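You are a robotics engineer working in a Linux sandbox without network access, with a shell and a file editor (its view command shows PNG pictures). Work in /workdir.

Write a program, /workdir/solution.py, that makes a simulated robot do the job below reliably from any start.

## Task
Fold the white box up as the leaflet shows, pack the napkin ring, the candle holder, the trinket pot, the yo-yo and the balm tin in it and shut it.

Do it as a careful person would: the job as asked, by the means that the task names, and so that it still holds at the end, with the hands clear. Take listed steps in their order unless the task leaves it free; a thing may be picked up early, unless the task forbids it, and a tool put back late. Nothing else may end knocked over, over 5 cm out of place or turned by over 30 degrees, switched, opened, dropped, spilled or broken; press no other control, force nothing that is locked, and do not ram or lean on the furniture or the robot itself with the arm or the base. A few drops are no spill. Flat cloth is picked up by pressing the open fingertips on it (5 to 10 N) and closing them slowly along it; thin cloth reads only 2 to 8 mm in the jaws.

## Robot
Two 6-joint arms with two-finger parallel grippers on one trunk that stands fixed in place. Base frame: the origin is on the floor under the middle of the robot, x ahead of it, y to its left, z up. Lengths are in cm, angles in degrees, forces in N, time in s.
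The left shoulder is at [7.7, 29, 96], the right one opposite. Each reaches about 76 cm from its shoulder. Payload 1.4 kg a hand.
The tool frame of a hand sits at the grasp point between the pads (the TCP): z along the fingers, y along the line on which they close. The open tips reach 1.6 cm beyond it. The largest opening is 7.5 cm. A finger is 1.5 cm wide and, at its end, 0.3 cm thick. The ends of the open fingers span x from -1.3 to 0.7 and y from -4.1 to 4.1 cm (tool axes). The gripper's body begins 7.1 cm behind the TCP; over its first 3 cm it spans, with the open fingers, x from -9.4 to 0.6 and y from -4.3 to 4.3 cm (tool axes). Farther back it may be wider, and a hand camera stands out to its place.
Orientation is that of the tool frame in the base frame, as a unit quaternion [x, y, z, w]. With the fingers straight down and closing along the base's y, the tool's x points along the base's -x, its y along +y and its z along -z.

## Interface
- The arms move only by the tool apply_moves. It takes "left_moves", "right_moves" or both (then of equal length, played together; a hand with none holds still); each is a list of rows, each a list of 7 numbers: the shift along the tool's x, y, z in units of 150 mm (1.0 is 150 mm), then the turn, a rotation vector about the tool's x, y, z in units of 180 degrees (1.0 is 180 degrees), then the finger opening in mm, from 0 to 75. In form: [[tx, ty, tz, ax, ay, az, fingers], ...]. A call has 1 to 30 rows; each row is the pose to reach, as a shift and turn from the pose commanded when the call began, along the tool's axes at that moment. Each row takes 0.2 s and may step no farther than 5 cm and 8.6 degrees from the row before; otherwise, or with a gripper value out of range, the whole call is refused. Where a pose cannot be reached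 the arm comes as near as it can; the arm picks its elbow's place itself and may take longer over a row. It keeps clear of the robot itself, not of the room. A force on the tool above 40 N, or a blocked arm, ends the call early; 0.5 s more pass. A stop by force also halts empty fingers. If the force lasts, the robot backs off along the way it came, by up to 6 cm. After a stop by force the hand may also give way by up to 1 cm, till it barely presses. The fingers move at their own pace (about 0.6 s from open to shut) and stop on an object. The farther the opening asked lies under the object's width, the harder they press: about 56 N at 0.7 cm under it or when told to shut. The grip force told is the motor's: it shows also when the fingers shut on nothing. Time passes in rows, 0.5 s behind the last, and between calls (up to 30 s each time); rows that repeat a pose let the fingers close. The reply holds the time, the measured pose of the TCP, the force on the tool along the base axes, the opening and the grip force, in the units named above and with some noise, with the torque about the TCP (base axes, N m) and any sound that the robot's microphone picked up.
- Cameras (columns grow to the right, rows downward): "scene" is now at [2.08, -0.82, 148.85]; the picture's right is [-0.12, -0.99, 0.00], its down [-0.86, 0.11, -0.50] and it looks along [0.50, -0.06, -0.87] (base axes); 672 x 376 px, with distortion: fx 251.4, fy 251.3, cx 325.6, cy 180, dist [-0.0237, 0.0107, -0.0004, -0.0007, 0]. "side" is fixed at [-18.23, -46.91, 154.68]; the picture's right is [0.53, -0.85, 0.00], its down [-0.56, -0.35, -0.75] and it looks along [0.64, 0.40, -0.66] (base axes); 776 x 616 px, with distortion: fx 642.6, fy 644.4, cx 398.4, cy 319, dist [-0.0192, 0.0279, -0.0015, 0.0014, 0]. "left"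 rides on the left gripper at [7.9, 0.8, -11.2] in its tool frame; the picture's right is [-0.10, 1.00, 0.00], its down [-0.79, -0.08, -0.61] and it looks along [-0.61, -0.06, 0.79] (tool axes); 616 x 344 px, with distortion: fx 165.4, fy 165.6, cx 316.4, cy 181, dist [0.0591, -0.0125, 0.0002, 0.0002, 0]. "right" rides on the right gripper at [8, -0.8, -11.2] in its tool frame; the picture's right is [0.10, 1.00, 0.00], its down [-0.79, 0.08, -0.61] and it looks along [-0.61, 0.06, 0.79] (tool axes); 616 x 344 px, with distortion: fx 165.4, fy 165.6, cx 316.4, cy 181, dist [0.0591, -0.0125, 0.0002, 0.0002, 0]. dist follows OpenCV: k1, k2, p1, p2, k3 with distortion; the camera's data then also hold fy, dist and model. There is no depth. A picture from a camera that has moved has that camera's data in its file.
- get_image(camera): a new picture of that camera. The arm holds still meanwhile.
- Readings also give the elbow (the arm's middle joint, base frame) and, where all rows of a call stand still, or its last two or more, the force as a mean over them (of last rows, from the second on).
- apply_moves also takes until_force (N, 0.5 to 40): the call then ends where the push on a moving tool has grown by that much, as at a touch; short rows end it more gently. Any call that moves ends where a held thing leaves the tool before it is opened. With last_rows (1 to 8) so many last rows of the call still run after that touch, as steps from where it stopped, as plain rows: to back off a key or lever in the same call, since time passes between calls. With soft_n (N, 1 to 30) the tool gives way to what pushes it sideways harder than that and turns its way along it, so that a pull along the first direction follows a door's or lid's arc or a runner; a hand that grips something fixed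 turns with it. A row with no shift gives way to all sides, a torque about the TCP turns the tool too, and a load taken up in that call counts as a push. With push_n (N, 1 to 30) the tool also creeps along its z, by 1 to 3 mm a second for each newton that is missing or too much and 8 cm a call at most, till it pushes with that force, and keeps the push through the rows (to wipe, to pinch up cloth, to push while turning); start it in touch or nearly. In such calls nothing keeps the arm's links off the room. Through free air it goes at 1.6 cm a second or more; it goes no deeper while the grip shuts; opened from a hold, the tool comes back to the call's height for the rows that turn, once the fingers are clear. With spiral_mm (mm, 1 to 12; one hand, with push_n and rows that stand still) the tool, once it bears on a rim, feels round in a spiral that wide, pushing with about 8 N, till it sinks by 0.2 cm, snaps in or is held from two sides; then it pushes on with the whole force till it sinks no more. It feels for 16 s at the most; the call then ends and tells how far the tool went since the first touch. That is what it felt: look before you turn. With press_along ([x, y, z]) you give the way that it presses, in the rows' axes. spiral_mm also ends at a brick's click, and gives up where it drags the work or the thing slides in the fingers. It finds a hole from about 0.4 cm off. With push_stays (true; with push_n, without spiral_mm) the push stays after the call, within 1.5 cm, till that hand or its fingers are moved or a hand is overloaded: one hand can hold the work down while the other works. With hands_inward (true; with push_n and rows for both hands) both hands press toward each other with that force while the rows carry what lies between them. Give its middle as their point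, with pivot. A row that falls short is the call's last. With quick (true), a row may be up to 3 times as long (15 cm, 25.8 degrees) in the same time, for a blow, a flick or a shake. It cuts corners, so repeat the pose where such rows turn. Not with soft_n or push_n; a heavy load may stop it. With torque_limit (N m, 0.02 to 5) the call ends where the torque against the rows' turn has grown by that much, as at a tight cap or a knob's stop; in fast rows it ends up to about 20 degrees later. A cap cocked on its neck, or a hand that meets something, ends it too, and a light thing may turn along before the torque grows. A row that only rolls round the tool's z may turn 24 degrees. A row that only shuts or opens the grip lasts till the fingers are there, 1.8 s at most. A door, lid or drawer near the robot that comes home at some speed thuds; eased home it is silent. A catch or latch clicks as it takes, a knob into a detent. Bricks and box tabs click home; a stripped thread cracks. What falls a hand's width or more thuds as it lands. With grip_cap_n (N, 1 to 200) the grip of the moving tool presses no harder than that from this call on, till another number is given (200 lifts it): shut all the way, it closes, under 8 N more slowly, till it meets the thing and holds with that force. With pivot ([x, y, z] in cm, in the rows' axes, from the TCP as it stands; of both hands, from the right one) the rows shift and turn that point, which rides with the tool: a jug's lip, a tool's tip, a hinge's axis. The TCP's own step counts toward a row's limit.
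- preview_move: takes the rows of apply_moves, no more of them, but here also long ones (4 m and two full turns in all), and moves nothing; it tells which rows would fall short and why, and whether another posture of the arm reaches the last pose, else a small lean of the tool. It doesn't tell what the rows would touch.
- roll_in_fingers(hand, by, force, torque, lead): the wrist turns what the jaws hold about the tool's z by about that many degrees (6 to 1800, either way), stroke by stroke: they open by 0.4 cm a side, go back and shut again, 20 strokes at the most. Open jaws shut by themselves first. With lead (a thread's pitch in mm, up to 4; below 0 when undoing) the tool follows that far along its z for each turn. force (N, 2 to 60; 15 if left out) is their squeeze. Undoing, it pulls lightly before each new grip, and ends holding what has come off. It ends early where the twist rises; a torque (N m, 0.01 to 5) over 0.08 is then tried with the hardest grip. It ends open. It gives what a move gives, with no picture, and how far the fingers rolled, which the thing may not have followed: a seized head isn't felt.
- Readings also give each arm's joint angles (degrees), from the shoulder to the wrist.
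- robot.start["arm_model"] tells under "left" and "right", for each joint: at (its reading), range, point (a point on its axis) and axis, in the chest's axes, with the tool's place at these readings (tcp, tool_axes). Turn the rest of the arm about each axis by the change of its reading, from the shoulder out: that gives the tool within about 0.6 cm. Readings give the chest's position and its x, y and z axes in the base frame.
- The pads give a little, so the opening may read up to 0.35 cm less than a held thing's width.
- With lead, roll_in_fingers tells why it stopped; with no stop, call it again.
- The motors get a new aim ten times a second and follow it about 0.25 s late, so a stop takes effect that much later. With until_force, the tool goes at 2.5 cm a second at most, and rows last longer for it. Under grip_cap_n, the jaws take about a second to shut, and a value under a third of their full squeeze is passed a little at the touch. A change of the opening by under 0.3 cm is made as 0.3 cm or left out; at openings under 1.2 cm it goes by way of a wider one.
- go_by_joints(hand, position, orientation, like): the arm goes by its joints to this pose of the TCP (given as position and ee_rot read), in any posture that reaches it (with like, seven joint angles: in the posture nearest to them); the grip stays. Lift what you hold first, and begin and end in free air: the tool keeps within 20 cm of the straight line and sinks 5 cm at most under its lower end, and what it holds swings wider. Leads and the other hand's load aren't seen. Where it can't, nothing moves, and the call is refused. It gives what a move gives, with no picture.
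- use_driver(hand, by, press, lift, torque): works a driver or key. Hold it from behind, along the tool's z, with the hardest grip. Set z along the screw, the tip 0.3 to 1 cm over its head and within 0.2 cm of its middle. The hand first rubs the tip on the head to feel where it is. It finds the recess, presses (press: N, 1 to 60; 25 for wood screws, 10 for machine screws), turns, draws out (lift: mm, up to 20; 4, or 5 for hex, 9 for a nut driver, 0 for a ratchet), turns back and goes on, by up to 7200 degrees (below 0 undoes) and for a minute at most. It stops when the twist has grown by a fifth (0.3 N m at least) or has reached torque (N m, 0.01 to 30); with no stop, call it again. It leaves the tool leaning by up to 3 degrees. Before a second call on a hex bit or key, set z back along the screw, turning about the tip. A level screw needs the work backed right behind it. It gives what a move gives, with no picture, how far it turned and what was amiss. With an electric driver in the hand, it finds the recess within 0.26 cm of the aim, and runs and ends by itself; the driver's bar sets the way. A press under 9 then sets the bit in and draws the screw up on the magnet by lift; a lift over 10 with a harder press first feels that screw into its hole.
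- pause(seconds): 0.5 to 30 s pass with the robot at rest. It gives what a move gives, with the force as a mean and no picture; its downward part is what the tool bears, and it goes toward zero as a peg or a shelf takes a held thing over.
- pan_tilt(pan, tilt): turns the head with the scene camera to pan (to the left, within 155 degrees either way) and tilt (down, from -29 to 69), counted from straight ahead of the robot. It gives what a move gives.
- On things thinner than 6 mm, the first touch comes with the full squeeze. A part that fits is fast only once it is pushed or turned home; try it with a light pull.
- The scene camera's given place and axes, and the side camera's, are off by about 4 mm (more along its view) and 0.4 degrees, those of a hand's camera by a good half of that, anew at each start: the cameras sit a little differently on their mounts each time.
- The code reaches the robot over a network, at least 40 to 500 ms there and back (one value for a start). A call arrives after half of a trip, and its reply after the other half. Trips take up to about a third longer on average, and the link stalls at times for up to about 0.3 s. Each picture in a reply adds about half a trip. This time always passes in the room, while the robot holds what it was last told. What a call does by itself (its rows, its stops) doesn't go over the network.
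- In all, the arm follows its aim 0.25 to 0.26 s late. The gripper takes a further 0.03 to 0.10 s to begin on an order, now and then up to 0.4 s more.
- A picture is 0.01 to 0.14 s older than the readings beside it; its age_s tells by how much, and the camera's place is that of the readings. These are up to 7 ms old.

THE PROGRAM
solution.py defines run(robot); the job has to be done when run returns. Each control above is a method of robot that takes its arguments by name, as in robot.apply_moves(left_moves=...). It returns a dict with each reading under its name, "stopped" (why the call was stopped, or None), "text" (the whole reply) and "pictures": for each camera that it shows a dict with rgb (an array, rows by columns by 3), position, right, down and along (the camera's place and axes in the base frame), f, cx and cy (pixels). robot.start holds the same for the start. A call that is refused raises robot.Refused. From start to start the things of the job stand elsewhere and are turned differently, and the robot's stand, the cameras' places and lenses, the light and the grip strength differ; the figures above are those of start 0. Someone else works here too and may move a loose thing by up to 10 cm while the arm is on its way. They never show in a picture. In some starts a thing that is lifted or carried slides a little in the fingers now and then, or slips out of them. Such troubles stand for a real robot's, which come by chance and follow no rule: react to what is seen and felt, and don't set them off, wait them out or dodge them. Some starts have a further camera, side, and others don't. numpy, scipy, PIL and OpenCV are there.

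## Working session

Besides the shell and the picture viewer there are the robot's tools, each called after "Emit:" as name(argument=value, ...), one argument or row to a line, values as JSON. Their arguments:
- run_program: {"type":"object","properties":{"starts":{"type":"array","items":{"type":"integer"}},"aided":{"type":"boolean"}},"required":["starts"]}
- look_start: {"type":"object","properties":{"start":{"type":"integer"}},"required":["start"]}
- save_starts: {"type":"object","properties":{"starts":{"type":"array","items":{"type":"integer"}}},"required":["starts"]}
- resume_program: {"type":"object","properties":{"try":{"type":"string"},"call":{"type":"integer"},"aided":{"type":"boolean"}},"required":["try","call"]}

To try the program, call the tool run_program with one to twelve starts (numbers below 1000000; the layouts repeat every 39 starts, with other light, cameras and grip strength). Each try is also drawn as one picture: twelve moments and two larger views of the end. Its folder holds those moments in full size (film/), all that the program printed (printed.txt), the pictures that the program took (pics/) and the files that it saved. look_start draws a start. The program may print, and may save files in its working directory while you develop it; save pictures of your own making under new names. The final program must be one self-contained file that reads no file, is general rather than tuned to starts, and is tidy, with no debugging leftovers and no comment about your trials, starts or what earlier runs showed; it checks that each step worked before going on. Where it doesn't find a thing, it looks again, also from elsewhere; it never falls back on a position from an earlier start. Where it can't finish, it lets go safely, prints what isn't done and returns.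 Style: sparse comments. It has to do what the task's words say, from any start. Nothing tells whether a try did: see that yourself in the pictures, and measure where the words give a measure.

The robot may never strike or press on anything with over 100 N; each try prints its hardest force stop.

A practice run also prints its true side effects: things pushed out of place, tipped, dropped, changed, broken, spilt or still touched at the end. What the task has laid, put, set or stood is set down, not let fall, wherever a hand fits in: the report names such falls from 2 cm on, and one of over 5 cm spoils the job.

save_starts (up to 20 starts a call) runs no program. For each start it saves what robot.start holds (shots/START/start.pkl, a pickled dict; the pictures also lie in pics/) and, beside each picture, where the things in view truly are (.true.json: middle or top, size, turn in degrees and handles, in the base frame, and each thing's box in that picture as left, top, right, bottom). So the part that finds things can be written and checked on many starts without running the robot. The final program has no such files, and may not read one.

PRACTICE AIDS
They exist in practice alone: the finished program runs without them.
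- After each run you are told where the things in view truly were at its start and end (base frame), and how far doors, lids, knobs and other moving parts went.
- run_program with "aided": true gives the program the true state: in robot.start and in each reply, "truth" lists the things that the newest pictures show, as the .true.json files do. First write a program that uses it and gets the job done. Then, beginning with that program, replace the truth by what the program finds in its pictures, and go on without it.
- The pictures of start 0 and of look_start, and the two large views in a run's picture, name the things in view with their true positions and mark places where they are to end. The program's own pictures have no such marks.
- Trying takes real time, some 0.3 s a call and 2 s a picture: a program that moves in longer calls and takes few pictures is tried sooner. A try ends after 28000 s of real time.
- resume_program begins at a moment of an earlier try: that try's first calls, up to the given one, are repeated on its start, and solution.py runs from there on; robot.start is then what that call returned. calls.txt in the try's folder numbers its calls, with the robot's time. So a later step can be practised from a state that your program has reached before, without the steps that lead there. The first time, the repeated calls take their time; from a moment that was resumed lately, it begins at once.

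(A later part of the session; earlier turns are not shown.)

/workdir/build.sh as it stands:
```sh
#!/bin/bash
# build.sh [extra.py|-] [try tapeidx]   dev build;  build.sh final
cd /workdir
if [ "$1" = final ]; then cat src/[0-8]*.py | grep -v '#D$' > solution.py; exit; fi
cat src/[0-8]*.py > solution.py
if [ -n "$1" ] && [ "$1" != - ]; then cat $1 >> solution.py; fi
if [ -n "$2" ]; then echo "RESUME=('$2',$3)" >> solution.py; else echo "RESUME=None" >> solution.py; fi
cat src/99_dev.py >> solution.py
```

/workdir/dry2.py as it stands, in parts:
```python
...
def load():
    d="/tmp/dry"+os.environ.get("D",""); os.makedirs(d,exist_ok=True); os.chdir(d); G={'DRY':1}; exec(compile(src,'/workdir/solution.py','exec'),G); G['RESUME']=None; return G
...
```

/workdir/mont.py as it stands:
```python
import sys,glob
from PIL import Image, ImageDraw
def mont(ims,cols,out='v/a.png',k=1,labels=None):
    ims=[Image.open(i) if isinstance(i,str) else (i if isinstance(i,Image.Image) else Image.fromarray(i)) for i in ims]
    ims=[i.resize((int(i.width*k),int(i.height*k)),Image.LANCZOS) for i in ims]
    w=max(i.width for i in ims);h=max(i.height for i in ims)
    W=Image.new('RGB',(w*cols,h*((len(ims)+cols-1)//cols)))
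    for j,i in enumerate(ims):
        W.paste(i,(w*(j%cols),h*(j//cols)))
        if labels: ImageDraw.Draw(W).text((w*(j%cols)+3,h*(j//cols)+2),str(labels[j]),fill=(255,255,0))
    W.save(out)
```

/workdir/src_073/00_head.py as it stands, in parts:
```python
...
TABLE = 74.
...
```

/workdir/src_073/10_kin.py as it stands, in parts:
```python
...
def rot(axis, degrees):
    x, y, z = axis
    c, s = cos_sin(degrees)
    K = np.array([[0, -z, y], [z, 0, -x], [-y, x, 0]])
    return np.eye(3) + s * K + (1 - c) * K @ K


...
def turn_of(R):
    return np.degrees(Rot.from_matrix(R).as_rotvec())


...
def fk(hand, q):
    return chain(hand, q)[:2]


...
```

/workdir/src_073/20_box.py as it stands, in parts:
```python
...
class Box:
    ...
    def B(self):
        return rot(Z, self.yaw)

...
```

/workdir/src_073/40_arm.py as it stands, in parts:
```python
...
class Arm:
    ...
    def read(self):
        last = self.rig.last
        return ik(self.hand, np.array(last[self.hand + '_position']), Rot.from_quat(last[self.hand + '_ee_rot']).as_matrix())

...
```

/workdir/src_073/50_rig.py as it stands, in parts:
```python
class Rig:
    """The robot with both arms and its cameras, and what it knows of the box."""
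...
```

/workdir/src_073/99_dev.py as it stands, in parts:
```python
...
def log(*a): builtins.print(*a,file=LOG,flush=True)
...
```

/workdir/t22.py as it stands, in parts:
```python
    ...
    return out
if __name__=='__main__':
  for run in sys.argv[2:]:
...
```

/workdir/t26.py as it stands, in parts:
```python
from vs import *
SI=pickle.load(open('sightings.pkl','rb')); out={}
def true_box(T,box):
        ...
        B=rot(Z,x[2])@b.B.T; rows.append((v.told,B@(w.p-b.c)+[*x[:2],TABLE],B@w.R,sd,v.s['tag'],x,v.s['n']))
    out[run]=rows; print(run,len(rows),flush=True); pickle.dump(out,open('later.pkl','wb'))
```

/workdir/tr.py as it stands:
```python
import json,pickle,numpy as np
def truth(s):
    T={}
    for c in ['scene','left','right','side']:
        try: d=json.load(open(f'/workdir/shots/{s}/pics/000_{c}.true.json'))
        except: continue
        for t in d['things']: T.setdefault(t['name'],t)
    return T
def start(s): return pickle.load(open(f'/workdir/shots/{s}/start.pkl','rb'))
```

```bash
cd /workdir && cat vs.py && cat > t27.py <<'EOF'
from vs import *
import sys
SI=pickle.load(open('sightings.pkl','rb')); L=pickle.load(open('later.pkl','rb'))
cp=Rig.camera_pose
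NOM=np.array([0,20,85,75,90,0.])
def calib(S,places,usual_arm,nom,mode):
    def misfit(x):
        errors={'left':x[:15],'right':x[15:30],'scene':x[30:36]}
        y=x[:36].copy()
        if mode:
            for k,h in ((0,'left'),(15,'right')):
                y[k+6:k+9]+=fk(h,nom+x[k:k+6])[0]-fk(h,nom)[0]
        rows=[y/usual]
        for told,p,R,weight,k in S:
            *centre,yaw=x[36+3*k:39+3*k]
            B,(p1,R1)=rot(Z,yaw),cp(None,*told,errors[told[0]])
            rows.append(weight@np.r_[B@p+[*centre,TABLE]-p1,turn_of(B@R@R1.T)])
        return np.concatenate(rows+[(x[36:]-start[36:])/20])
    usual=np.r_[np.tile(np.repeat(usual_arm,3),2),np.repeat([.5,.4],3)]
    start=np.concatenate([np.zeros(36),*places])
    x=least_squares(misfit,start,x_scale='jac',ftol=1e-4).x
    r=least_squares(misfit,x,x_scale='jac',ftol=1e-4,loss='soft_l1',f_scale=2)
    return r.x,np.sqrt(np.mean(r.fun[36:]**2))
CAM={'left':np.array([7.9,.8,-11.2]),'right':np.array([8,-.8,-11.2])}
def evalu(run,x):
    errors={'left':x[:15],'right':x[15:30],'scene':x[30:36]}
    P,Q,W,H=[],[],[],[]
    for told,p,R,sd,tag,bx,n in L[run]:
        if told[0]!='scene' and told[1][2]<47: continue
        if told[0]!='scene' and max(sd[:3])>.12: continue
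        p1,R1=cp(None,*told,errors[told[0]])
        pt=np.r_[bx[:2],TABLE]
        P.append(pt); Q.append(p1+R1@R.T@(pt-p)); H.append(told[0])
    P,Q,H=np.array(P),np.array(Q),np.array(H)
    c=P.mean(0)
    r=least_squares(lambda g:((P-c)@rot(Z,g[2]).T+c+[g[0],g[1],0]-Q).ravel(),np.zeros(3))
    E=r.fun.reshape(-1,3)
    return r.x,{h:E[H==h] for h in ('left','right','scene')}
if __name__=='__main__':
  for name,args in {'old':([1.5,3,.25,.2,.25],NOM,0),'new':([.7,3,.4,.2,.25],NOM,1),'new.25':([.7,3,.25,.2,.25],NOM,1),'new1':([1,3.5,.6,.25,.25],NOM,1)}.items():
    al={h:[] for h in ('left','right','scene')}; G=[]
    for run in SI:
        S,places=SI[run][:2]
        x,rms=calib(S,places,*args); g,E=evalu(run,x); G.append(g)
        for h in E: al[h].append(E[h])
        if 'v' in sys.argv: print(name,run,f'rms {rms:.2f} gauge',g.round(1),*[f'{h[0]} n{len(E[h])} {np.sqrt((E[h]**2).mean(0)).round(2)} max {abs(E[h]).max():.2f}' for h in E if len(E[h])])
    print(name,'gauge rms',np.sqrt((np.array(G)**2).mean(0)),*[f'{h[0]} {np.sqrt((np.concatenate(al[h])**2).mean(0)).round(3)} p98 {np.percentile(abs(np.concatenate(al[h])).max(1),98):.2f}' for h in al],flush=True)
EOF
./build.sh && time python3 t27.py v
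```

```text
# dev: load src modules, rebuild views from a run
import glob,pickle,sys
for f in sorted(glob.glob('/workdir/src/[0-7]*.py')): exec(compile(open(f).read(),f,'exec'))
import tr
from mont import *
np.set_printoptions(precision=2,suppress=True,linewidth=170)
def log(*a): print(*a)
def shots(run):
    tape=pickle.load(open(f'/workdir/runs/{run}/tape.pkl','rb')); S=pickle.load(open(f'/workdir/runs/{run}/shots.pkl','rb')); out=[]
    for s in S:
        cam=s['told'][0]; pic=tape[s['n']][2]['pictures'][cam]
        parts=[PLATFORM]+[part for h,q,e,w in s['arms'] for k,part in enumerate(arm_parts(h,q+e[:6],e[6:9],w)) if h!=cam or k<4]
        v=View(pic,s['p'],s['R'],s['slack'][::3],parts); v.s=s; v.cam=cam; v.told=s['told']; b=Box(); b.c,b.yaw,b.a=s['box']; v.box=b; out.append(v)
    return out
def masked(v):
    im=v.rgb.copy(); im[v.hidden>0]=im[v.hidden>0]*.6+[0,0,70]; return im.clip(0,255).astype(np.uint8)
def draw(v,box,k=2,crop=None):
    im=cv2.resize(masked(v),None,fx=k,fy=k,interpolation=cv2.INTER_CUBIC)
    _,P,uv,n,_=edges_in_view(v,box.frames()); off,h=nearest_steps(v,uv,n,2)
    for p,o,g in zip(uv,off,h): cv2.circle(im,tuple(np.rint((p+.5)*k-.5).astype(int)),1,(0,255,0) if abs(o)<1.2 and g>.07 else (255,0,0),-1)
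    if crop:
        c=v.project(box.at(0,6))[0]*k; x,y=int(np.clip(c[0]-crop[0]/2,0,max(0,im.shape[1]-crop[0]))),int(np.clip(c[1]-crop[1]/2,0,max(0,im.shape[0]-crop[1]))); im=im[y:y+crop[1],x:x+crop[0]]
    return im
def startview(s,cam='scene'):
    S=tr.start(s); pic=S['pictures'].get(cam)
    if pic is None: return None
    q={h:ik(h,np.array(S[h+'_position']),Rot.from_quat(S[h+'_ee_rot']).as_matrix()) for h in SIDE}
    u,_,w=np.linalg.svd(np.array([pic[k] for k in ('right','down','along')]).T)
    return View(pic,np.array(pic['position']),u@w,(.3,.3),[PLATFORM]+[p for h in q for k,p in enumerate(arm_parts(h,q[h],0,7.5)) if h!=cam or k<4])
IT={'napkin ring':(2.3,2.0),'candle holder':(2.7,2.1),'trinket pot':(2.2,2.2),'yo-yo':(2.5,2.2),'balm tin':(2.4,1.9)}
old 072_start54 rms 0.69 gauge [-0.3 -0.8 -2.1] l n33 [0.08 0.11 0.11] max 0.30 r n13 [0.08 0.08 0.13] max 0.24 s n37 [0.05 0.05 0.09] max 0.39
old 070_start18 rms 0.71 gauge [ 0.8 -0.9 -1.4] l n18 [0.06 0.07 0.08] max 0.20 r n10 [0.07 0.07 0.14] max 0.36 s n27 [0.05 0.04 0.11] max 0.32
old 071_start30 rms 0.82 gauge [ 1.  -0.7 -1.4] l n21 [0.07 0.08 0.08] max 0.24 r n10 [0.12 0.07 0.23] max 0.47 s n29 [0.04 0.04 0.07] max 0.17
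old 071_start25 rms 0.72 gauge [-0.4  1.2  2. ] l n17 [0.09 0.08 0.1 ] max 0.24 r n12 [0.1  0.07 0.16] max 0.31 s n29 [0.03 0.03 0.04] max 0.12
old 071_start33 rms 0.77 gauge [-0.5  1.5  2. ] l n23 [0.11 0.11 0.11] max 0.36 r n14 [0.11 0.07 0.16] max 0.25 s n31 [0.03 0.05 0.07] max 0.28
old 070_start11 rms 0.72 gauge [ 1.2 -0.5 -0.4] l n21 [0.08 0.06 0.08] max 0.21 r n11 [0.08 0.08 0.14] max 0.32 s n33 [0.03 0.03 0.06] max 0.14
old 070_start20 rms 0.86 gauge [-0.6 -0.7 -1. ] l n14 [0.09 0.09 0.09] max 0.25 r n8 [0.09 0.1  0.16] max 0.35 s n34 [0.03 0.03 0.08] max 0.22
old 070_start0 rms 0.75 gauge [-0.2  0.7  1. ] l n19 [0.11 0.09 0.09] max 0.28 r n12 [0.07 0.06 0.14] max 0.27 s n31 [0.04 0.03 0.05] max 0.11
old 070_start22 rms 0.76 gauge [-1.5  0.1  0.1] l n21 [0.12 0.09 0.11] max 0.25 r n13 [0.11 0.09 0.25] max 0.49 s n34 [0.04 0.03 0.08] max 0.30
old 073_start110 rms 0.71 gauge [-1.   0.3  0.5] l n16 [0.08 0.06 0.11] max 0.32 r n10 [0.09 0.07 0.11] max 0.24 s n28 [0.03 0.03 0.06] max 0.12
old 071_start28 rms 0.70 gauge [-0.7  0.2  0.4] l n16 [0.1  0.08 0.1 ] max 0.26 r n13 [0.08 0.06 0.13] max 0.27 s n29 [0.05 0.01 0.09] max 0.33
old 071_start38 rms 0.74 gauge [-0.3 -0.7 -0.8] l n18 [0.07 0.1  0.11] max 0.25 r n12 [0.12 0.09 0.15] max 0.28 s n28 [0.05 0.02 0.09] max 0.35
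old 072_start41 rms 0.77 gauge [-0.8 -0.2 -0.4] l n21 [0.09 0.11 0.1 ] max 0.27 r n12 [0.14 0.08 0.13] max 0.25 s n32 [0.05 0.03 0.11] max 0.28
old 072_start45 rms 0.82 gauge [-0.4 -0.2 -0.7] l n17 [0.11 0.08 0.08] max 0.23 r n9 [0.08 0.09 0.21] max 0.49 s n30 [0.05 0.04 0.1 ] max 0.29
old 072_start73 rms 0.67 gauge [0.5 1.3 2.1] l n19 [0.09 0.07 0.09] max 0.17 r n6 [0.1  0.11 0.13] max 0.28 s n34 [0.04 0.04 0.06] max 0.12
old 073_start93 rms 0.64 gauge [-0.3 -0.9 -2.2] l n25 [0.1  0.09 0.1 ] max 0.28 r n12 [0.1  0.06 0.1 ] max 0.22 s n38 [0.05 0.05 0.12] max 0.53
old gauge rms [0.76 0.8  1.35] l [0.09 0.09 0.1 ] p98 0.26 r [0.1  0.08 0.16] p98 0.39 s [0.04 0.04 0.08] p98 0.22
new 072_start54 rms 0.69 gauge [-0.   0.2 -0.2] l n33 [0.06 0.11 0.13] max 0.29 r n13 [0.09 0.07 0.13] max 0.24 s n37 [0.04 0.05 0.09] max 0.43
new 070_start18 rms 0.72 gauge [-0.1  0.2  0.3] l n18 [0.06 0.08 0.08] max 0.18 r n10 [0.07 0.07 0.14] max 0.37 s n27 [0.04 0.04 0.09] max 0.34
new 071_start30 rms 0.81 gauge [-0.   0.2  0.1] l n21 [0.08 0.09 0.08] max 0.23 r n10 [0.12 0.07 0.24] max 0.51 s n29 [0.04 0.04 0.06] max 0.14
new 071_start25 rms 0.71 gauge [-0.   0.   0.2] l n17 [0.09 0.08 0.1 ] max 0.23 r n12 [0.1  0.07 0.16] max 0.35 s n29 [0.03 0.03 0.04] max 0.12
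new 071_start33 rms 0.76 gauge [-0.1  0.1  0.1] l n23 [0.11 0.1  0.11] max 0.35 r n14 [0.11 0.07 0.16] max 0.27 s n31 [0.03 0.05 0.07] max 0.28
new 070_start11 rms 0.71 gauge [ 0.1  0.  -0.1] l n21 [0.08 0.07 0.08] max 0.20 r n11 [0.08 0.08 0.14] max 0.34 s n33 [0.03 0.03 0.05] max 0.12
new 070_start20 rms 0.87 gauge [-0.  -0.  -0.1] l n14 [0.09 0.1  0.1 ] max 0.29 r n8 [0.09 0.09 0.17] max 0.36 s n34 [0.03 0.03 0.09] max 0.22
new 070_start0 rms 0.73 gauge [-0.   0.3 -0.2] l n19 [0.11 0.09 0.09] max 0.27 r n12 [0.07 0.06 0.13] max 0.26 s n31 [0.04 0.03 0.06] max 0.12
new 070_start22 rms 0.75 gauge [-0.1  0.1 -0.1] l n21 [0.11 0.09 0.11] max 0.25 r n13 [0.11 0.09 0.26] max 0.51 s n34 [0.04 0.03 0.08] max 0.29
new 073_start110 rms 0.71 gauge [-0.1  0.2 -0.1] l n16 [0.07 0.07 0.12] max 0.31 r n10 [0.09 0.07 0.1 ] max 0.22 s n28 [0.03 0.03 0.09] max 0.16
new 071_start28 rms 0.70 gauge [-0.   0.1 -0. ] l n16 [0.1  0.08 0.1 ] max 0.26 r n13 [0.08 0.06 0.13] max 0.27 s n29 [0.05 0.01 0.1 ] max 0.35
new 071_start38 rms 0.76 gauge [ 0.1 -0.  -0.2] l n18 [0.08 0.11 0.1 ] max 0.26 r n12 [0.12 0.09 0.15] max 0.28 s n28 [0.05 0.02 0.1 ] max 0.35
new 072_start41 rms 0.77 gauge [-0.   0.1  0.1] l n21 [0.07 0.11 0.1 ] max 0.26 r n12 [0.14 0.08 0.12] max 0.25 s n32 [0.05 0.03 0.1 ] max 0.28
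new 072_start45 rms 0.82 gauge [0.  0.1 0. ] l n17 [0.11 0.08 0.09] max 0.24 r n9 [0.07 0.08 0.21] max 0.50 s n30 [0.05 0.03 0.1 ] max 0.31
new 072_start73 rms 0.64 gauge [ 0.2  0.3 -0. ] l n19 [0.08 0.06 0.09] max 0.17 r n6 [0.1  0.11 0.11] max 0.25 s n34 [0.04 0.04 0.07] max 0.15
new 073_start93 rms 0.64 gauge [-0.1  0.1 -0.2] l n25 [0.09 0.1  0.11] max 0.25 r n12 [0.1  0.06 0.1 ] max 0.21 s n38 [0.05 0.04 0.12] max 0.57
new gauge rms [0.08 0.16 0.16] l [0.09 0.09 0.1 ] p98 0.26 r [0.1  0.08 0.16] p98 0.39 s [0.04 0.04 0.09] p98 0.22
new.25 072_start54 rms 0.69 gauge [ 0.   0.2 -0.2] l n33 [0.06 0.12 0.13] max 0.29 r n13 [0.09 0.07 0.13] max 0.24 s n37 [0.04 0.05 0.09] max 0.43
new.25 070_start18 rms 0.72 gauge [-0.1  0.1  0.2] l n18 [0.06 0.08 0.08] max 0.18 r n10 [0.07 0.07 0.14] max 0.37 s n27 [0.04 0.04 0.09] max 0.34
new.25 071_start30 rms 0.81 gauge [-0.   0.2  0. ] l n21 [0.08 0.09 0.08] max 0.23 r n10 [0.12 0.07 0.24] max 0.51 s n29 [0.04 0.04 0.06] max 0.14
new.25 071_start25 rms 0.71 gauge [-0.1  0.   0.2] l n17 [0.09 0.08 0.1 ] max 0.23 r n12 [0.1  0.07 0.16] max 0.34 s n29 [0.03 0.03 0.04] max 0.12
new.25 071_start33 rms 0.76 gauge [-0.1  0.1  0.2] l n23 [0.11 0.11 0.11] max 0.35 r n14 [0.11 0.07 0.16] max 0.28 s n31 [0.03 0.05 0.07] max 0.28
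new.25 070_start11 rms 0.71 gauge [ 0.1  0.1 -0.1] l n21 [0.08 0.07 0.08] max 0.19 r n11 [0.08 0.08 0.14] max 0.34 s n33 [0.03 0.03 0.05] max 0.12
new.25 070_start20 rms 0.87 gauge [ 0.   0.  -0.2] l n14 [0.09 0.1  0.1 ] max 0.29 r n8 [0.09 0.09 0.17] max 0.36 s n34 [0.03 0.03 0.09] max 0.22
new.25 070_start0 rms 0.74 gauge [ 0.   0.2 -0.2] l n19 [0.11 0.09 0.09] max 0.27 r n12 [0.07 0.06 0.13] max 0.26 s n31 [0.04 0.03 0.06] max 0.12
new.25 070_start22 rms 0.76 gauge [-0.   0.1 -0. ] l n21 [0.11 0.09 0.11] max 0.25 r n13 [0.11 0.09 0.26] max 0.51 s n34 [0.04 0.03 0.08] max 0.29
new.25 073_start110 rms 0.72 gauge [-0.1  0.2 -0. ] l n16 [0.07 0.07 0.12] max 0.31 r n10 [0.09 0.07 0.1 ] max 0.22 s n28 [0.03 0.03 0.08] max 0.15
new.25 071_start28 rms 0.71 gauge [-0.   0.1 -0. ] l n16 [0.1  0.08 0.1 ] max 0.26 r n13 [0.08 0.06 0.13] max 0.26 s n29 [0.05 0.01 0.1 ] max 0.35
new.25 071_start38 rms 0.76 gauge [ 0.1  0.  -0.1] l n18 [0.08 0.12 0.1 ] max 0.26 r n12 [0.12 0.09 0.15] max 0.28 s n28 [0.05 0.02 0.1 ] max 0.35
new.25 072_start41 rms 0.77 gauge [-0.   0.1  0.1] l n21 [0.07 0.11 0.1 ] max 0.26 r n12 [0.14 0.08 0.12] max 0.25 s n32 [0.05 0.03 0.1 ] max 0.28
new.25 072_start45 rms 0.82 gauge [ 0.1  0.1 -0.1] l n17 [0.11 0.08 0.09] max 0.24 r n9 [0.07 0.08 0.21] max 0.50 s n30 [0.05 0.03 0.1 ] max 0.30
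new.25 072_start73 rms 0.65 gauge [0.2 0.4 0. ] l n19 [0.09 0.06 0.09] max 0.17 r n6 [0.1  0.11 0.11] max 0.25 s n34 [0.04 0.04 0.07] max 0.15
new.25 073_start93 rms 0.64 gauge [-0.   0.1 -0.2] l n25 [0.09 0.1  0.11] max 0.25 r n12 [0.1  0.06 0.1 ] max 0.21 s n38 [0.05 0.04 0.12] max 0.58
new.25 gauge rms [0.08 0.15 0.14] l [0.09 0.09 0.1 ] p98 0.26 r [0.1  0.08 0.16] p98 0.39 s [0.04 0.04 0.09] p98 0.22
new1 072_start54 rms 0.68 gauge [-0.1  0.2 -0.2] l n33 [0.07 0.11 0.12] max 0.29 r n13 [0.09 0.07 0.13] max 0.24 s n37 [0.04 0.05 0.09] max 0.43
new1 070_start18 rms 0.71 gauge [-0.1  0.4  0.4] l n18 [0.06 0.08 0.08] max 0.19 r n10 [0.07 0.07 0.14] max 0.38 s n27 [0.04 0.04 0.1 ] max 0.34
new1 071_start30 rms 0.81 gauge [-0.1  0.2  0.1] l n21 [0.08 0.09 0.08] max 0.24 r n10 [0.12 0.06 0.24] max 0.53 s n29 [0.04 0.04 0.06] max 0.14
new1 071_start25 rms 0.70 gauge [-0.  -0.   0.2] l n17 [0.09 0.08 0.1 ] max 0.24 r n12 [0.1  0.07 0.16] max 0.35 s n29 [0.03 0.03 0.04] max 0.12
new1 071_start33 rms 0.75 gauge [-0.1  0.1  0. ] l n23 [0.11 0.1  0.11] max 0.36 r n14 [0.11 0.07 0.16] max 0.28 s n31 [0.03 0.05 0.07] max 0.27
new1 070_start11 rms 0.71 gauge [ 0.1 -0.1 -0.1] l n21 [0.08 0.07 0.08] max 0.20 r n11 [0.08 0.07 0.14] max 0.34 s n33 [0.03 0.03 0.05] max 0.12
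new1 070_start20 rms 0.86 gauge [-0.1 -0.1 -0.1] l n14 [0.09 0.1  0.1 ] max 0.28 r n8 [0.09 0.09 0.17] max 0.35 s n34 [0.03 0.03 0.09] max 0.23
new1 070_start0 rms 0.73 gauge [-0.1  0.4 -0.2] l n19 [0.11 0.09 0.09] max 0.28 r n12 [0.07 0.06 0.13] max 0.25 s n31 [0.04 0.03 0.06] max 0.12
new1 070_start22 rms 0.75 gauge [-0.2  0.  -0.1] l n21 [0.11 0.09 0.11] max 0.26 r n13 [0.11 0.09 0.26] max 0.52 s n34 [0.04 0.03 0.08] max 0.29
new1 073_start110 rms 0.71 gauge [-0.1  0.2 -0.1] l n16 [0.08 0.06 0.11] max 0.32 r n10 [0.09 0.07 0.1 ] max 0.22 s n28 [0.03 0.03 0.09] max 0.16
new1 071_start28 rms 0.69 gauge [-0.1  0.1  0. ] l n16 [0.1  0.08 0.1 ] max 0.26 r n13 [0.08 0.06 0.13] max 0.26 s n29 [0.05 0.01 0.1 ] max 0.35
new1 071_start38 rms 0.74 gauge [ 0.2 -0.1 -0.2] l n18 [0.08 0.11 0.1 ] max 0.25 r n12 [0.12 0.09 0.15] max 0.28 s n28 [0.05 0.02 0.1 ] max 0.35
new1 072_start41 rms 0.77 gauge [-0.   0.1  0.1] l n21 [0.07 0.11 0.1 ] max 0.27 r n12 [0.14 0.08 0.12] max 0.25 s n32 [0.05 0.03 0.1 ] max 0.27
new1 072_start45 rms 0.81 gauge [-0.   0.1  0.2] l n17 [0.11 0.08 0.09] max 0.22 r n9 [0.07 0.08 0.21] max 0.51 s n30 [0.04 0.03 0.1 ] max 0.31
new1 072_start73 rms 0.63 gauge [ 0.1  0.3 -0. ] l n19 [0.08 0.06 0.09] max 0.16 r n6 [0.1  0.11 0.11] max 0.25 s n34 [0.04 0.04 0.07] max 0.15
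new1 073_start93 rms 0.63 gauge [-0.1  0.2 -0.3] l n25 [0.09 0.1  0.11] max 0.26 r n12 [0.1  0.06 0.1 ] max 0.22 s n38 [0.05 0.05 0.12] max 0.56
new1 gauge rms [0.12 0.2  0.18] l [0.09 0.09 0.1 ] p98 0.26 r [0.1  0.07 0.16] p98 0.39 s [0.04 0.04 0.09] p98 0.22
real	1m2.654s
user	1m35.931s
sys	0m0.064s
```

```bash
cd /workdir && ls runs | tail -30 && cat > t28.py <<'EOF'
import sys,pickle,re,numpy as np
for run in sys.argv[1:]:
    tape=pickle.load(open(f'runs/{run}/tape.pkl','rb'))
    tags=[(int(m[2]),m[1]) for m in re.finditer(r'== (.*) #(\d+) t=',open(f'runs/{run}/log.txt').read())]+[(len(tape),'end')]
    print(run)
    for (a,t),(b,_) in zip(tags,tags[1:]):
        for h in ('left','right'):
            J=[(tape[k][2][h+'_joint angles'][3],k) for k in range(a+1,min(b+1,len(tape))) if h+'_joint angles' in tape[k][2]]
            if J and min(J)[0]<55: print('   ',t,h,min(J),tape[min(J)[1]][2][h+'_position'],end=';')
    print()
EOF
python3 t28.py 073_start112 073_start93 073_start103 072_start73
```

```text
071_start25
071_start26
071_start27
071_start28
071_start29
071_start30
071_start31
071_start33
071_start34
071_start35
071_start37
071_start38
072_start41
072_start42
072_start45
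072_start46
072_start47
072_start51
072_start54
072_start60
072_start61
072_start63
072_start73
072_start83
073_start103
073_start110
073_start111
073_start112
073_start80
073_start93
073_start112
    learn right right (49.3, 31) [40.94, 6.39, 85.13];    pick balm tin left -21 22 left (41.3, 73) [56.76, 7.21, 85.09];    shift balm tin to [ 36.5 -14.5] left (53.3, 85) [34.04, -15.79, 86.81];    learn right right (48.5, 120) [41.0, 6.26, 85.04];    steady right 4.0 -2.0 right (39.9, 200) [44.29, 14.07, 81.88];    steady right 4.0 -2.0 right (37.4, 212) [44.22, 14.43, 81.47];    steady right 4.0 -2.0 right (35.7, 224) [44.48, 14.21, 81.45];    steady right 4.0 -2.0 right (35.7, 236) [44.27, 14.45, 81.32];    steady right 4.0 -2.0 right (34.8, 251) [44.47, 14.59, 81.59];    steady right 4.0 -2.0 right (36.3, 263) [44.15, 14.6, 81.68];    steady right 4.0 -2.0 right (38.3, 272) [44.07, 14.56, 81.7];
073_start93
    pack yo-yo right (50.5, 562) [37.57, 15.51, 84.91];
073_start103
    learn right right (52.1, 31) [41.24, 8.03, 86.3];    sweep side R left (51.4, 282) [48.85, 17.82, 84.34];    pack yo-yo right (46.6, 430) [38.25, 9.96, 84.13];    pick napkin ring right 11 21 right (45.8, 448) [58.53, -21.66, 84.44];    pack napkin ring right (53.8, 460) [37.62, 1.77, 84.5];    steady right 3.0 17.0 right (43.2, 535) [42.08, 13.41, 84.31];    sweep wing L right (53.6, 540) [41.59, 12.95, 74.92];    steady right -4.0 16.0 right (43.9, 563) [42.09, 13.73, 83.98];
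072_start73
    learn right right (48.3, 31) [40.97, 6.63, 85.15];    pick yo-yo right 30 32 right (54.7, 47) [54.79, -4.15, 82.61];    learn right right (48.3, 125) [40.89, 6.3, 84.95];    steady right 4 -2 right (48.2, 232) [43.36, 14.54, 82.56];    sweep side L right (53.4, 243) [43.16, 14.38, 73.2];    steady right -3 -2 right (44.7, 261) [43.64, 15.0, 82.02];    sweep side R left (49.5, 276) [50.09, 20.27, 79.2];    sweep side R left (49.0, 317) [49.16, 20.64, 80.15];    sweep side R left (49.1, 356) [48.48, 20.38, 84.22];    sweep side R left (51.6, 385) [47.94, 18.89, 84.21];    sweep side R left (50.1, 436) [49.04, 21.08, 80.31];    sweep side R left (50.7, 475) [48.28, 20.6, 84.31];
```

```bash
cd /workdir && cat src/80_main.py && cat src/70_fold.py
```

```text
# ---------------------------------------------------------------- the job

# for work at the box's near side, far side and front: its least x, and its least distance from the leaflet
NEAR, FAR, FRONT = (38.2, 14), (37.4, 16.5), (38.2, 12.5)
SHUTTING_Y = -1.5
# panel: the side of the box that the hands need room on, where the left hand waits, where the right one holds
SWEEPS = {'side L': (NEAR, (-11, 8, 0, lean(-85, 30)), (4, -2, 78, 40)), 'side R': (FAR, (11, 10, 0, lean(-90, 30)), (-3, -2.5, 72, 38)),
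          'wing L': (NEAR, (-11, 28, 0, lean(-85, 30)), (3, 17, 72, 29)), 'wing R': (FAR, (11, 30, 0, lean(-90, 30)), (-4, 16, 76, 31)),
          'flap': (NEAR, (0, 36, 0, lean(-45, 25)), (-4, 16, 76, 31))}


class Job(Closer):
    def __init__(self, robot):
        super().__init__(robot)
        self.room, self.folding_y, self.loose = None, 18., {}
        self.locked = self.lid_touched = False
        self.things, self.packed, self.carried = {}, {}, None

    def survey(self):
        DEV.step('survey')  #D
        self.park(*self.arms)
        for pan, tilt in ((10, 60), (25, 55), (-5, 55)):
            self.call('pan_tilt', pan=pan, tilt=tilt)
            view = self.view('scene')
            if self.find_box(view, places(42, 15, 21, 33, 1.5), np.arange(-180, 180, 6)):
                break
        else:
            raise Failed('I cannot find the box')
        self.note_place(view)
        self.room = Room(view, self.box)
        self.learn_arm(self.left, 4)
        self.learn_arm(self.right, 5)
        self.room = Room(self.view('scene'), self.box)
        self.folding_y = np.clip(self.room.right + 43, 18, 21)

    def span(self, y, side):
        """The range of x in which the box leaves the hands room between the robot and the leaflet."""
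        leaflet = self.room.far[abs(self.room.ys - y) < 9].min()
        high = min(41, leaflet - side[1])
        return min(side[0], high - 1.6), high

    def station(self, y, side, work_y=0):
        low, high = self.span(y + work_y, side)
        askew = 4 if self.locked or self.box.a['front'] < 20 else 14
        for _ in range(3):
            if low < self.box.c[0] < high and abs(self.box.c[1] - y) < 1.5 and abs(self.box.yaw) < askew:
                return
            (self.tow if self.locked else self.drag)(max(low + .8, high - 2), y)
        raise Failed('the box does not slide into place')

    def clear_things(self):
        """Get the things out of the blank's way, and to where the right hand can take them."""
        y = self.folding_y
        first, last, _ = self.route(self.span(y, NEAR)[0] + .8, y)

        def clear(feet):
            aside = feet[:, 1] < y - np.interp(feet[:, 0], [26, 28, 39, 42], [27.5, 26.2, 26.2, 24.5])
            return aside & (np.min([box.distance(feet) for box in first + last], 0) > 4.2)

        def anywhere(feet):
            return (self.box.distance(feet) > 4.2) & (np.min([np.linalg.norm(feet - p, axis=1) for p in self.things.values()], 0) > 5)

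        self.locate(list(THINGS))
        for _ in range(14):
            amiss = [name for name, foot in sorted(self.things.items(), key=lambda item: item[1][1])
                     if not clear(foot[None] - Y * .7)[0] or not self.best_grip(name, foot, [self.right], [TILTS[name]])]
            if not amiss:
                return
            if not any(self.shift(name, fits) for fits in (clear, anywhere) for name in amiss):
                break
        raise Failed(f'I cannot get the {amiss[0]} out of the way')

    def lay_out(self):
        self.clear_things()
        self.station(self.folding_y, NEAR)
        self.park(*self.arms)
        self.look('scene')
        self.note_place(self.view('scene'))
        self.learn_arm(self.right, 4)
        self.learn_arm(self.left, 6)

    def station_for(self, name):
        side = FAR if name.endswith('R') else NEAR
        if name == 'flap' or 'wing' in name:
            self.station(SHUTTING_Y, side, 22)
        else:
            self.station(self.folding_y, side)

    def crease(self, name):
        if self.box.a[name] < LEAST_PRY[name]:
            self.station_for(name)
            self.park(self.right)
            self.pry(name)

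    def fold(self, name, peak, least, hardest=28):
        for more in (0, 4, 7, 9):
            if self.box.a[name] < least:
                self.crease(name)
                self.station_for(name)
                self.hover(self.left, *self.box.pose(*SWEEPS[name][1]))
                self.steady(self.right, *np.subtract(SWEEPS[name][2], np.multiply([0, 1.2, 8, 0], self.crowded)))
                self.sweep(name, peak + more, hardest + more)
        if self.box.a[name] < least - 5:
            raise Failed(f'the {name} springs back')

    def turn_in(self, name):
        for gap in (1.6, 1.3, 1.2):
            if self.box.a[name] < 77:
                self.station_for(name)
                if 'back' in name:
                    self.hover(self.left, *self.box.pose(0, 12, 0, lean(-75, 44)))
                    self.steady(self.right, 0, -5.5, 85, 35)
                else:
                    self.hover(self.right, *self.box.pose(0, -16, 0, lean(90, 44)))
                    self.steady(self.left, 0, 3.7, -88, 31)
                self.fold_ear(self.left if 'back' in name else self.right, name, gap)
        if self.box.a[name] < 70:
            raise Failed(f'the {name} springs back')

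    def lock_front(self):
        if not self.locked:
            if self.box.a['front'] < 20:
                self.crease('inner')
            self.station(self.folding_y, FRONT)
            self.hover(self.right, *self.box.pose(0, -16, 0, lean(90, 44)), height=11)
            self.steady(self.left, 0, 3.7, -88, 31)
            self.look_at_sides()
            self.ease_out('side R')
            self.ease_out('side L')
            self.roll_front()
            self.seat_tabs()

    def put_in(self, name):
        self.station(self.folding_y - 10, FRONT)
        self.park(self.left)
        if name not in self.things:
            if self.look_inside(name):
                return
            self.locate([name])
        self.pack(name)

    def shut(self):
        box = self.box
        if self.lid_touched:
            self.find_lid()
        if box.a['back'] + box.a['lid'] < 163:
            self.station(SHUTTING_Y, NEAR, 22)
            self.hover(self.left, *box.pose(0, 36, 0, roll(-37, 25)), height=11)
            if box.a['back'] + box.a['lid'] < 112:
                x, y, z = max(((*p[:2], p[2] + THINGS[name][1]) for name, p in self.packed.items()),
                              key=lambda top: 5 * top[2] - math.hypot(*top[:2]))
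                self.steady(self.right, x, y, 88, 42, force=18, z=z)
            self.lid_touched = True
            if box.a['back'] < 35:
                self.lift_lid()
            self.raise_lid()
            self.bring_lid_over()
            self.tuck()
        self.press_shut()
        self.find_lid()
        if box.a['back'] < 82 or box.a['back'] + box.a['lid'] < 176:
            raise Failed('the lid does not stay shut')
        self.park(self.right)

    def let_go(self):
        if self.carried:
            (arm, p, R), self.carried = self.carried, None
            self.rise(arm, 8)
            arm.swing(*self.above(arm, p, R, 8))
            arm.to(p, step=1, hold=2)
        self.withdraw()

    def attempt(self, step, *arguments):
        """Do a step; where it goes wrong, let go, look at the box anew and begin it again."""
        self.loose, self.crowded = {}, 0
        for count in range(7):
            try:
                if count:
                    self.let_go()
                if count and self.room and not self.lid_touched:
                    self.look('scene', loose={name: (low, max(110, high)) for name, (low, high) in self.loose.items()})
                return step(*arguments)
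            except Failed as why:
                log('  FAILED', repr(why))  #D
                DEV.failed()  #D
                reason = why
        raise reason

    def run(self):
        steps = [('find the box', self.survey), ('make room', self.clear_things), ('lay the blank out', self.lay_out)]
        steps += [(f'crease the {name}', self.crease, name) for name in ('inner', 'side R', 'side L')]
        steps += [(f'fold up the {name}', self.fold, name, 159, 82, 20) for name in ('side L', 'side R')]
        steps += [(f'turn in the {name}', self.turn_in, name) for name in EAR_AZIMUTHS]
        steps += [('lock the front wall', self.lock_front)]
        steps += [(f'pack the {name}', self.put_in, name) for name in THINGS]
        steps += [(f'crease the {name}', self.crease, name) for name in ('flap', 'wing R', 'wing L')]
        steps += [(f'fold in the {name}', self.fold, name, 174, 88) for name in ('wing L', 'wing R')]
        steps += [('fold in the flap', self.fold, 'flap', 100, 42), ('shut the lid', self.shut)]
        for k, (_, step, *arguments) in enumerate(steps):
            try:
                self.attempt(step, *arguments)
            except Failed as why:
                print(f'Stopped because {why}. Not done: ' + '; '.join(text for text, *_ in steps[k:]))
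                with contextlib.suppress(Failed):
                    self.let_go()
                return
        print('The box is folded, packed and shut.')


def run(robot):
    Job(robot).run()
# ---------------------------------------------------------------- folding

# name: a point on the crease, the panel's length, how far out a finger pushes it, its stiffness, how far behind it one is planted
HINGES = {'side L': ((-7.65, 0), 5.12, 4.1, .5, .4), 'side R': ((7.65, 0), 5.12, 4.1, .5, .15),
          'wing L': ((-7.2, 20.5), 4.3, 3.2, .42, .35), 'wing R': ((7.2, 20.5), 4.3, 3.2, .42, 0),
          'inner': ((0, -13.69), 5.06, 4.1, .5, .15), 'flap': ((0, 27.8), 4.25, 3.2, .42, .1)}
LEAST_PRY = {**dict.fromkeys(HINGES, 14), 'inner': 24}
EAR_AZIMUTHS = {'back ear L': (-71, -82), 'back ear R': (-75, -88), 'front ear L': (90, 90), 'front ear R': (72, 86)}


def crease_moment(stiffness, angle):
    return stiffness * (.43 * angle + 5.7)


def ears_of(name):
    return [child for child in PANELS if PANELS[child][0] == name]


class Folder(Hands):
    """The folds. Card keeps a little over half of the angle it was bent to, so each is bent far over."""

    def outward(self, name):
        return self.box.B @ np.cross(Z, PANELS[name][2])

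    def pry(self, name):
        """Pinch a flat panel between its edge and a fingertip planted behind its crease, and roll it up."""
        arm, box, (at, length, *_, inset) = self.left, self.box, HINGES[name]
        DEV.step('pry ' + name, name, *ears_of(name))  #D

        def pose(angle, width, up=0.):
            out = self.outward(name)
            A = rot(np.cross(out, Z), angle)
            return box.at(*at, CARD + up) - out * inset + A @ out * width / 2, A @ box.B @ lean(-90 if at[0] else 0)

        def plant(width):
            arm.contact = TIP - Y * np.sign(at[0] or at[1]) * width / 2

        wide = length + 1.05
        self.hover(arm, *pose(-3.5, wide), grip=10 * wide, height=7.5)
        for _ in range(7):
            self.check_box('left')
            arm.move(pose(-3.5, wide, 1), grip=10 * wide, step=2, hold=2, cap=12)
            arm.true_up()
            arm.move(pose(-3.5, wide), step=.4)
            plant(wide)
            arm.press(26)
            arm.move(pose(-3.5, length + .15), grip=0, hold=8)
            DEV.say('shut', name, arms=[arm])  #D
            width = arm.width
            plant(width)
            for angle in (15, 30, 44):
                arm.move(pose(angle, width), turn=2.5, hold=1)
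                DEV.say(angle, name, arms=[arm])  #D
                held = arm.width > length - 1.2
                if not held:
                    arm.move(pose(angle, width, 1), force=NOTHING, hold=1)
                    break
            box.a[name] = 18 + .7 * box.a[name] if held else max(box.a[name], angle / 5)
            arm.move(grip=75, force=NOTHING, hold=3)
            arm.trim, arm.contact = np.zeros(6), TIP
            arm.move(pose(angle * .7, 7.5, 2.5), pose(-3.5, 7.5, 7.2), hold=1)
            DEV.say(f'reckoned {box.a[name]:.0f}', name, arms=[arm])  #D
            if box.a[name] > LEAST_PRY[name]:
                return
            # the jaws' width has told how far from the crease the fingertip stood
            inset = np.clip(inset + np.clip(length - .15 - width, -.4, .4) * (not held), -.5, 1.1)
        raise Failed(f'the {name} does not come up')

    def sweep(self, name, peak, hardest):
        """Push a raised panel over to peak with shut fingertips, while the other hand holds the box."""
        arm, box, (at, length, _, stiffness, _) = self.left, self.box, HINGES[name]
        DEV.step('sweep ' + name, name, *ears_of(name))  #D

        def tip(angle):
            c, s = cos_sin(angle)
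            if angle <= 90:
                return crease + out * (length * c + .45) + Z * (length * (s - 1) + r)
            v = r - .3 * min(1, (angle - 90) / 20)
            return crease + out * (v * c + .45 * s) + Z * (v * s - .45 * c)

        def hand(angle):
            if name == 'flap':
                return box.B @ roll(-18, 20)
            return rot(np.cross(Z, out), np.interp(angle, [25, 40, 70], [3, 10, 18])) @ box.B @ lean(-90, 31)

        def reached():
            p = arm.pose()[0] - crease - .02 * arm.force
            x, z = p @ out, p[2]
            by_edge = np.arccos(np.clip((x - .45) / length, -1, 1))
            return np.degrees(max(by_edge, (np.arctan2(z, x) + 1) % (2 * np.pi) - 1 + np.arcsin(.45 / max(1, np.hypot(x, z)))))

        def push(angle):
            c, s = cos_sin(angle)
            lever = np.interp(angle, [75, 95], [length * (s + .15 * c), r])
            size = extra + max(np.interp(angle - start, [0, 25], [4, 8]), 2.5 + crease_moment(stiffness, angle) / lever)
            return size * (-out if angle < 90 else Z * c - out * s)

        def aim():
            return (self.outward(name), box.at(at[0], at[1] + 2 * ('wing' in name), CARD / 2), box.a[name],
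                    max(HINGES[name][2], length * (1 - cos_sin(box.a[name])[1]) + .4))

        out, crease, start, r = aim()
        self.hover(arm, tip(start) + out * 1.4, hand(start), grip=0)
        self.check_box('left', loose={name: (0, 110), **{ear: (-60, 10) for ear in ears_of(name) if box.a[ear] < -8}})
        out, crease, start, r = aim()
        if start < 8:
            return
        arm.move((tip(start) + out * 1.4 + Z * .8, hand(start)), step=2, hold=2, cap=200)
        arm.true_up()
        arm.to(tip(start) + out * 1.4, step=.6, hold=1)
        up, extra, angle, now = np.clip(arm.aim[0][2] - arm.pose()[0][2], -.5, .5) * .7, 0, start, start
        arm.to(tip(start) + Z * up, step=.5, force=-out * 2)
        for _ in range(30):
            angle = min(max(angle + 13, now + 5), max(angle + 4, now + 25), peak)
            arm.move((tip(angle) + Z * up, hand(angle)), step=.35, turn=3, force=push(angle), hold=1)
            now = reached()
            DEV.say(f'{angle:.0f} est {now:.0f} f {np.linalg.norm(arm.force):.1f}', name, arms=[arm])  #D
            if now > peak - (3 if angle < 170 else 10) or np.linalg.norm(arm.force) > hardest:
                break
            if angle < 105:
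                up = np.clip(up - .5 * (arm.pose()[0] - tip(angle))[2], -.8, .8)
            if angle - now > 12 or angle == peak:
                extra += 1.5 if angle < 140 else 4
            if now - angle > 8:
                extra = max(-3, extra - 1.5)
        rest = min(95, peak * .55)
        arm.move(*((tip(a), hand(a)) for a in np.arange(angle - 8, rest, -8)), (tip(rest) + out * .6 + Z * 4, hand(rest)), force=NOTHING)
        box.a.update({name: .57 * (now - 10), **{ear: -40 for ear in ears_of(name)}})
        self.hover(arm, crease + out * 3 + box.B @ Y * 8 * (name != 'flap'), hand(25), grip=75, height=11)
        self.look('left', loose={name: (0, 110), **{ear: (-60, 10) for ear in ears_of(name)}})

    def fold_ear(self, arm, name, gap):
        """One finger swings an ear in past the side wall, then the jaws squeeze the two together."""
        box, sx, sy = self.box, 1 if name.endswith('R') else -1, 1 if name.startswith('back') else -1
        DEV.step('ear ' + name, name, PANELS[name][0])  #D

        def hand(angle):
            return box.B @ lean(np.interp(angle, [60, 150], EAR_AZIMUTHS[name]), 44)

        def pose(angle, aside=0., up=0.):
            c, s = cos_sin(angle)
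            x, y = 7.65 - 4.4 * s + c * np.interp(angle, [90, 120], [1, .2]) + aside, 7.57 + 4.4 * c + .7 * s
            width, R = np.clip(9.6 - x, 0, 7.5), hand(angle)
            z = np.interp(angle, [30, 115, 140], [1.35, 3.3, 3.5]) + up
            return box.at(sx * x, sy * y, z) + R[:, 1] * np.sign(R[0, 1]) * sx * width / 2, R, width * 10

        def pinch(width, outer=8.1, z=3.3):
            return box.at(sx * (outer - width / 2), sy * 3.77, z), hand(160), width * 10

        self.hover(arm, box.at(sx * 9, sy * 11, 1), hand(0), grip=0)
        self.check_box(arm.hand, loose={name: (-60, 110)})
        angle = box.a[name] - 22
        arm.move(pose(angle, 1.3, 5.5), pose(angle, 1.3), pose(angle), step=2, hold=1, cap=200)
        for end in (40, 100, 140):
            if end > angle:
                c, s = cos_sin(end)
                arm.move(*map(pose, np.linspace(angle, end, int((end - angle) / 8) + 2)[1:]),
                         force=-box.B @ [sx * c, sy * s, 0] * (1 + end / 70), hold=1)
                angle = end
                DEV.say(end, name, PANELS[name][0], arms=[arm])  #D
        arm.move(*map(pinch, (4, 3.3, 2.7, 2.1, gap)), force=NOTHING, hold=3)
        DEV.say('pinch', name, PANELS[name][0], arms=[arm])  #D
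        arm.move(*(pinch(*v) for v in ((2.5, 7.8), (3.5, 7.6), (4.5, 7.5), (5.5, 7.5, 3.8), (6, 7.5, 4.5), (6, 7.5, 5.5), (6, 7.5, 7.5))))
        box.a[name] = 88
        self.hover(arm, box.at(sx * 4, sy * 8, 1), hand(0), grip=75, height=11)
        self.look(arm.hand, loose={name: (-60, 110)})

    def ease_out(self, name):
        """A side wall that leans in would stand in the way of the front wall's top."""
        arm, box, sx, R = self.right, self.box, 1 if name.endswith('R') else -1, lean(80, 43)
        DEV.step('ease ' + name, name)  #D
        for far in (7.2, 7.45, 7.7):
            if box.a[name] > 89.7:
                self.hover(arm, *box.pose(sx * 5.3, -3.2, 4.3, R), grip=0, height=10.5)
                arm.move(box.pose(sx * 5.3, -3.2, 4.3, R), step=1.5, hold=2)
                arm.true_up()
                arm.to(box.at(.33 + sx * far, -3.2, 4.1), step=.5, hold=2)
                DEV.say('out', name, arms=[arm])  #D
                arm.to(box.at(sx * 5.3, -3.2, 4.3), step=.7)
                self.look_at_sides()

    def look_at_sides(self):
        self.hover(self.right, *self.box.pose(0, -9, 0, lean(85, 40)), height=11)
        self.look('right', loose={'side L': (70, 96), 'side R': (70, 96)})

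    def roll_front(self):
        """Scoop up the front wall and roll its inner half down over the ears; the jaws end up pinching both."""
        arm, box, x = self.right, self.box, -2.3
        DEV.step('front', 'front', 'rim', 'inner', 'front ear L', 'front ear R')  #D

        def pose(front, over, r, swing, width):
            R = box.B @ roll(swing, 40)
            p = box.on('inner', x, -13.69 - r, -.2, front=front, rim=over / 2, inner=over / 2)
            return p - R[:, 1] * (width / 2 + .25 * np.clip((110 - over) / 40, 0, 1)), R, width * 10

        def behind(y, z, swing=60, width=7.5):
            R = box.B @ roll(swing, 40)
            return box.at(x, y, z) + R[:, 1] * width / 2, R, width * 10

        flat = box.a['front'] < 20
        self.hover(arm, *(box.pose(x, -20.5, 0, roll(30, 40)) if flat else behind(-17, 1.8)[:2]), grip=0 if flat else 75)
        self.check_box('right', loose={'front': (-4, 100), 'inner': (0, 125)})
        if flat:
            if box.a['inner'] < LEAST_PRY['inner'] - 2:
                raise Failed('the inner wall lies too flat')
            arm.move(box.pose(x, -20.5, 1.9, roll(30, 40)), step=2, hold=2, cap=200)
            arm.true_up()
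            arm.move(box.pose(x, -20.5, 1.3, roll(30, 40)), box.pose(x, -18, 1.3, roll(30, 40)), step=.7)
            stages = [(0, 28, 3.9, 30, 0, 0), (14, 48, 3.5, 30, 0, 0), (45, 52, 3.3, 32, 2, 0), (80, 50, 3.2, 38, 5.3, 0),
                      (90, 85, 3.4, 35, 6.2, 0), (90, 110, 3.6, 25, 5.2, 0), (90, 135, 3.6, 12, 3.7, 0)]
        else:
            # once it has been rolled it stands half up, and is caught from behind
            arm.move(behind(-17, 1.8), step=2, hold=2, cap=200)
            arm.true_up()
            arm.move(behind(-11, 2), step=.8)
            arm.move(behind(-8.1, 3.4, 60, 6.3), step=.5, hold=2, cap=12, force=box.B @ Y * 6)
            arm.move(*(behind(*v) for v in np.linspace((-8.1, 3.4, 60, 6.3), (-8.1, 3, 42, 5), 7)[1:]), hold=2, force=box.B @ Y * 7)
            stages = [(90, 85, 3.4, 42, 5, 7), (90, 110, 3.6, 27, 4.7, 5), (90, 135, 3.6, 12, 3.7, 0)]
        for a, b in zip(stages, stages[1:]):
            arm.move(*(pose(*v) for v in np.linspace(a[:5], b[:5], 6)[1:]), hold=2, cap=12, force=box.B @ Y * b[5])
            DEV.say(b, 'front', 'rim', 'inner', arms=[arm])  #D
        arm.move((*box.pose(x, -6.6, 2.8, roll(5, 40)), 37), (*box.pose(x, -7.1, 2.7, roll(2, 40)), 0),
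                 box.pose(x, -7.6, 2.6, roll(0, 40)), step=.2, hold=6)
        DEV.say('shut', 'front', 'rim', 'inner', arms=[arm])  #D
        if not .5 < arm.width < 3.3:
            raise Failed('the front wall does not roll over')

    def seat_tabs(self):
        """Press on the front wall's top while the jaws ease and squeeze it, till the tabs click home."""
        left, right, box, x, R = self.left, self.right, self.box, -2.3, rot(Y, 4) @ lean(-90, 4)
        DEV.step('seat', 'front', 'rim', 'inner', 'front ear L', 'front ear R')  #D
        self.heard = ''
        right.to(box.at(x, -7.4, 2.5), grip=14, hold=5, cap=200)
        left.move(force=NOTHING, hold=1)
        left.move(*((box.at(*p), left.aim[1]) for p in ((1.2, 5.3, 5), (4, 7.5, 8.5), (7, 5, 9.5))),
                  box.pose(7, 4, 9.5, R), box.pose(5.6, -7.35, 7.2, R), hold=2)
        left.true_up()
        left.to(box.at(5.6, -7.35, 5.6), step=.3)
        left.press(26, hold=4)
        DEV.say('press', 'front', 'rim', 'inner')  #D
        for _ in range(5):
            clicked = self.heard.count('click') >= 2
            left.press(3, hold=2)
            right.to(box.at(x, -7.6, 2.2), grip=8.5, hold=6)
            DEV.say('close', 'front', 'rim', 'inner')  #D
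            left.press(30, hold=4)
            DEV.say('press', 'front', 'rim', 'inner')  #D
            right.move(grip=12.5, hold=6)
            DEV.say('ease', 'front', 'rim', 'inner')  #D
            if clicked:
                break
        left.move(force=NOTHING, hold=1)
        left.move(box.pose(5.6, -7.35, 7.5, R), box.pose(7, 4, 11, R))
        if 'click' not in self.heard:
            raise Failed('the tabs did not click')
        self.locked, self.loose = True, {}
        box.a.update({name: 90 for name in ('front', 'rim', 'inner', 'side L', 'side R', 'front ear L', 'front ear R')})
        right.move(grip=35, hold=4)
        DEV.say('open', 'front', 'rim', 'inner')  #D
        self.rise(right, 10)
```

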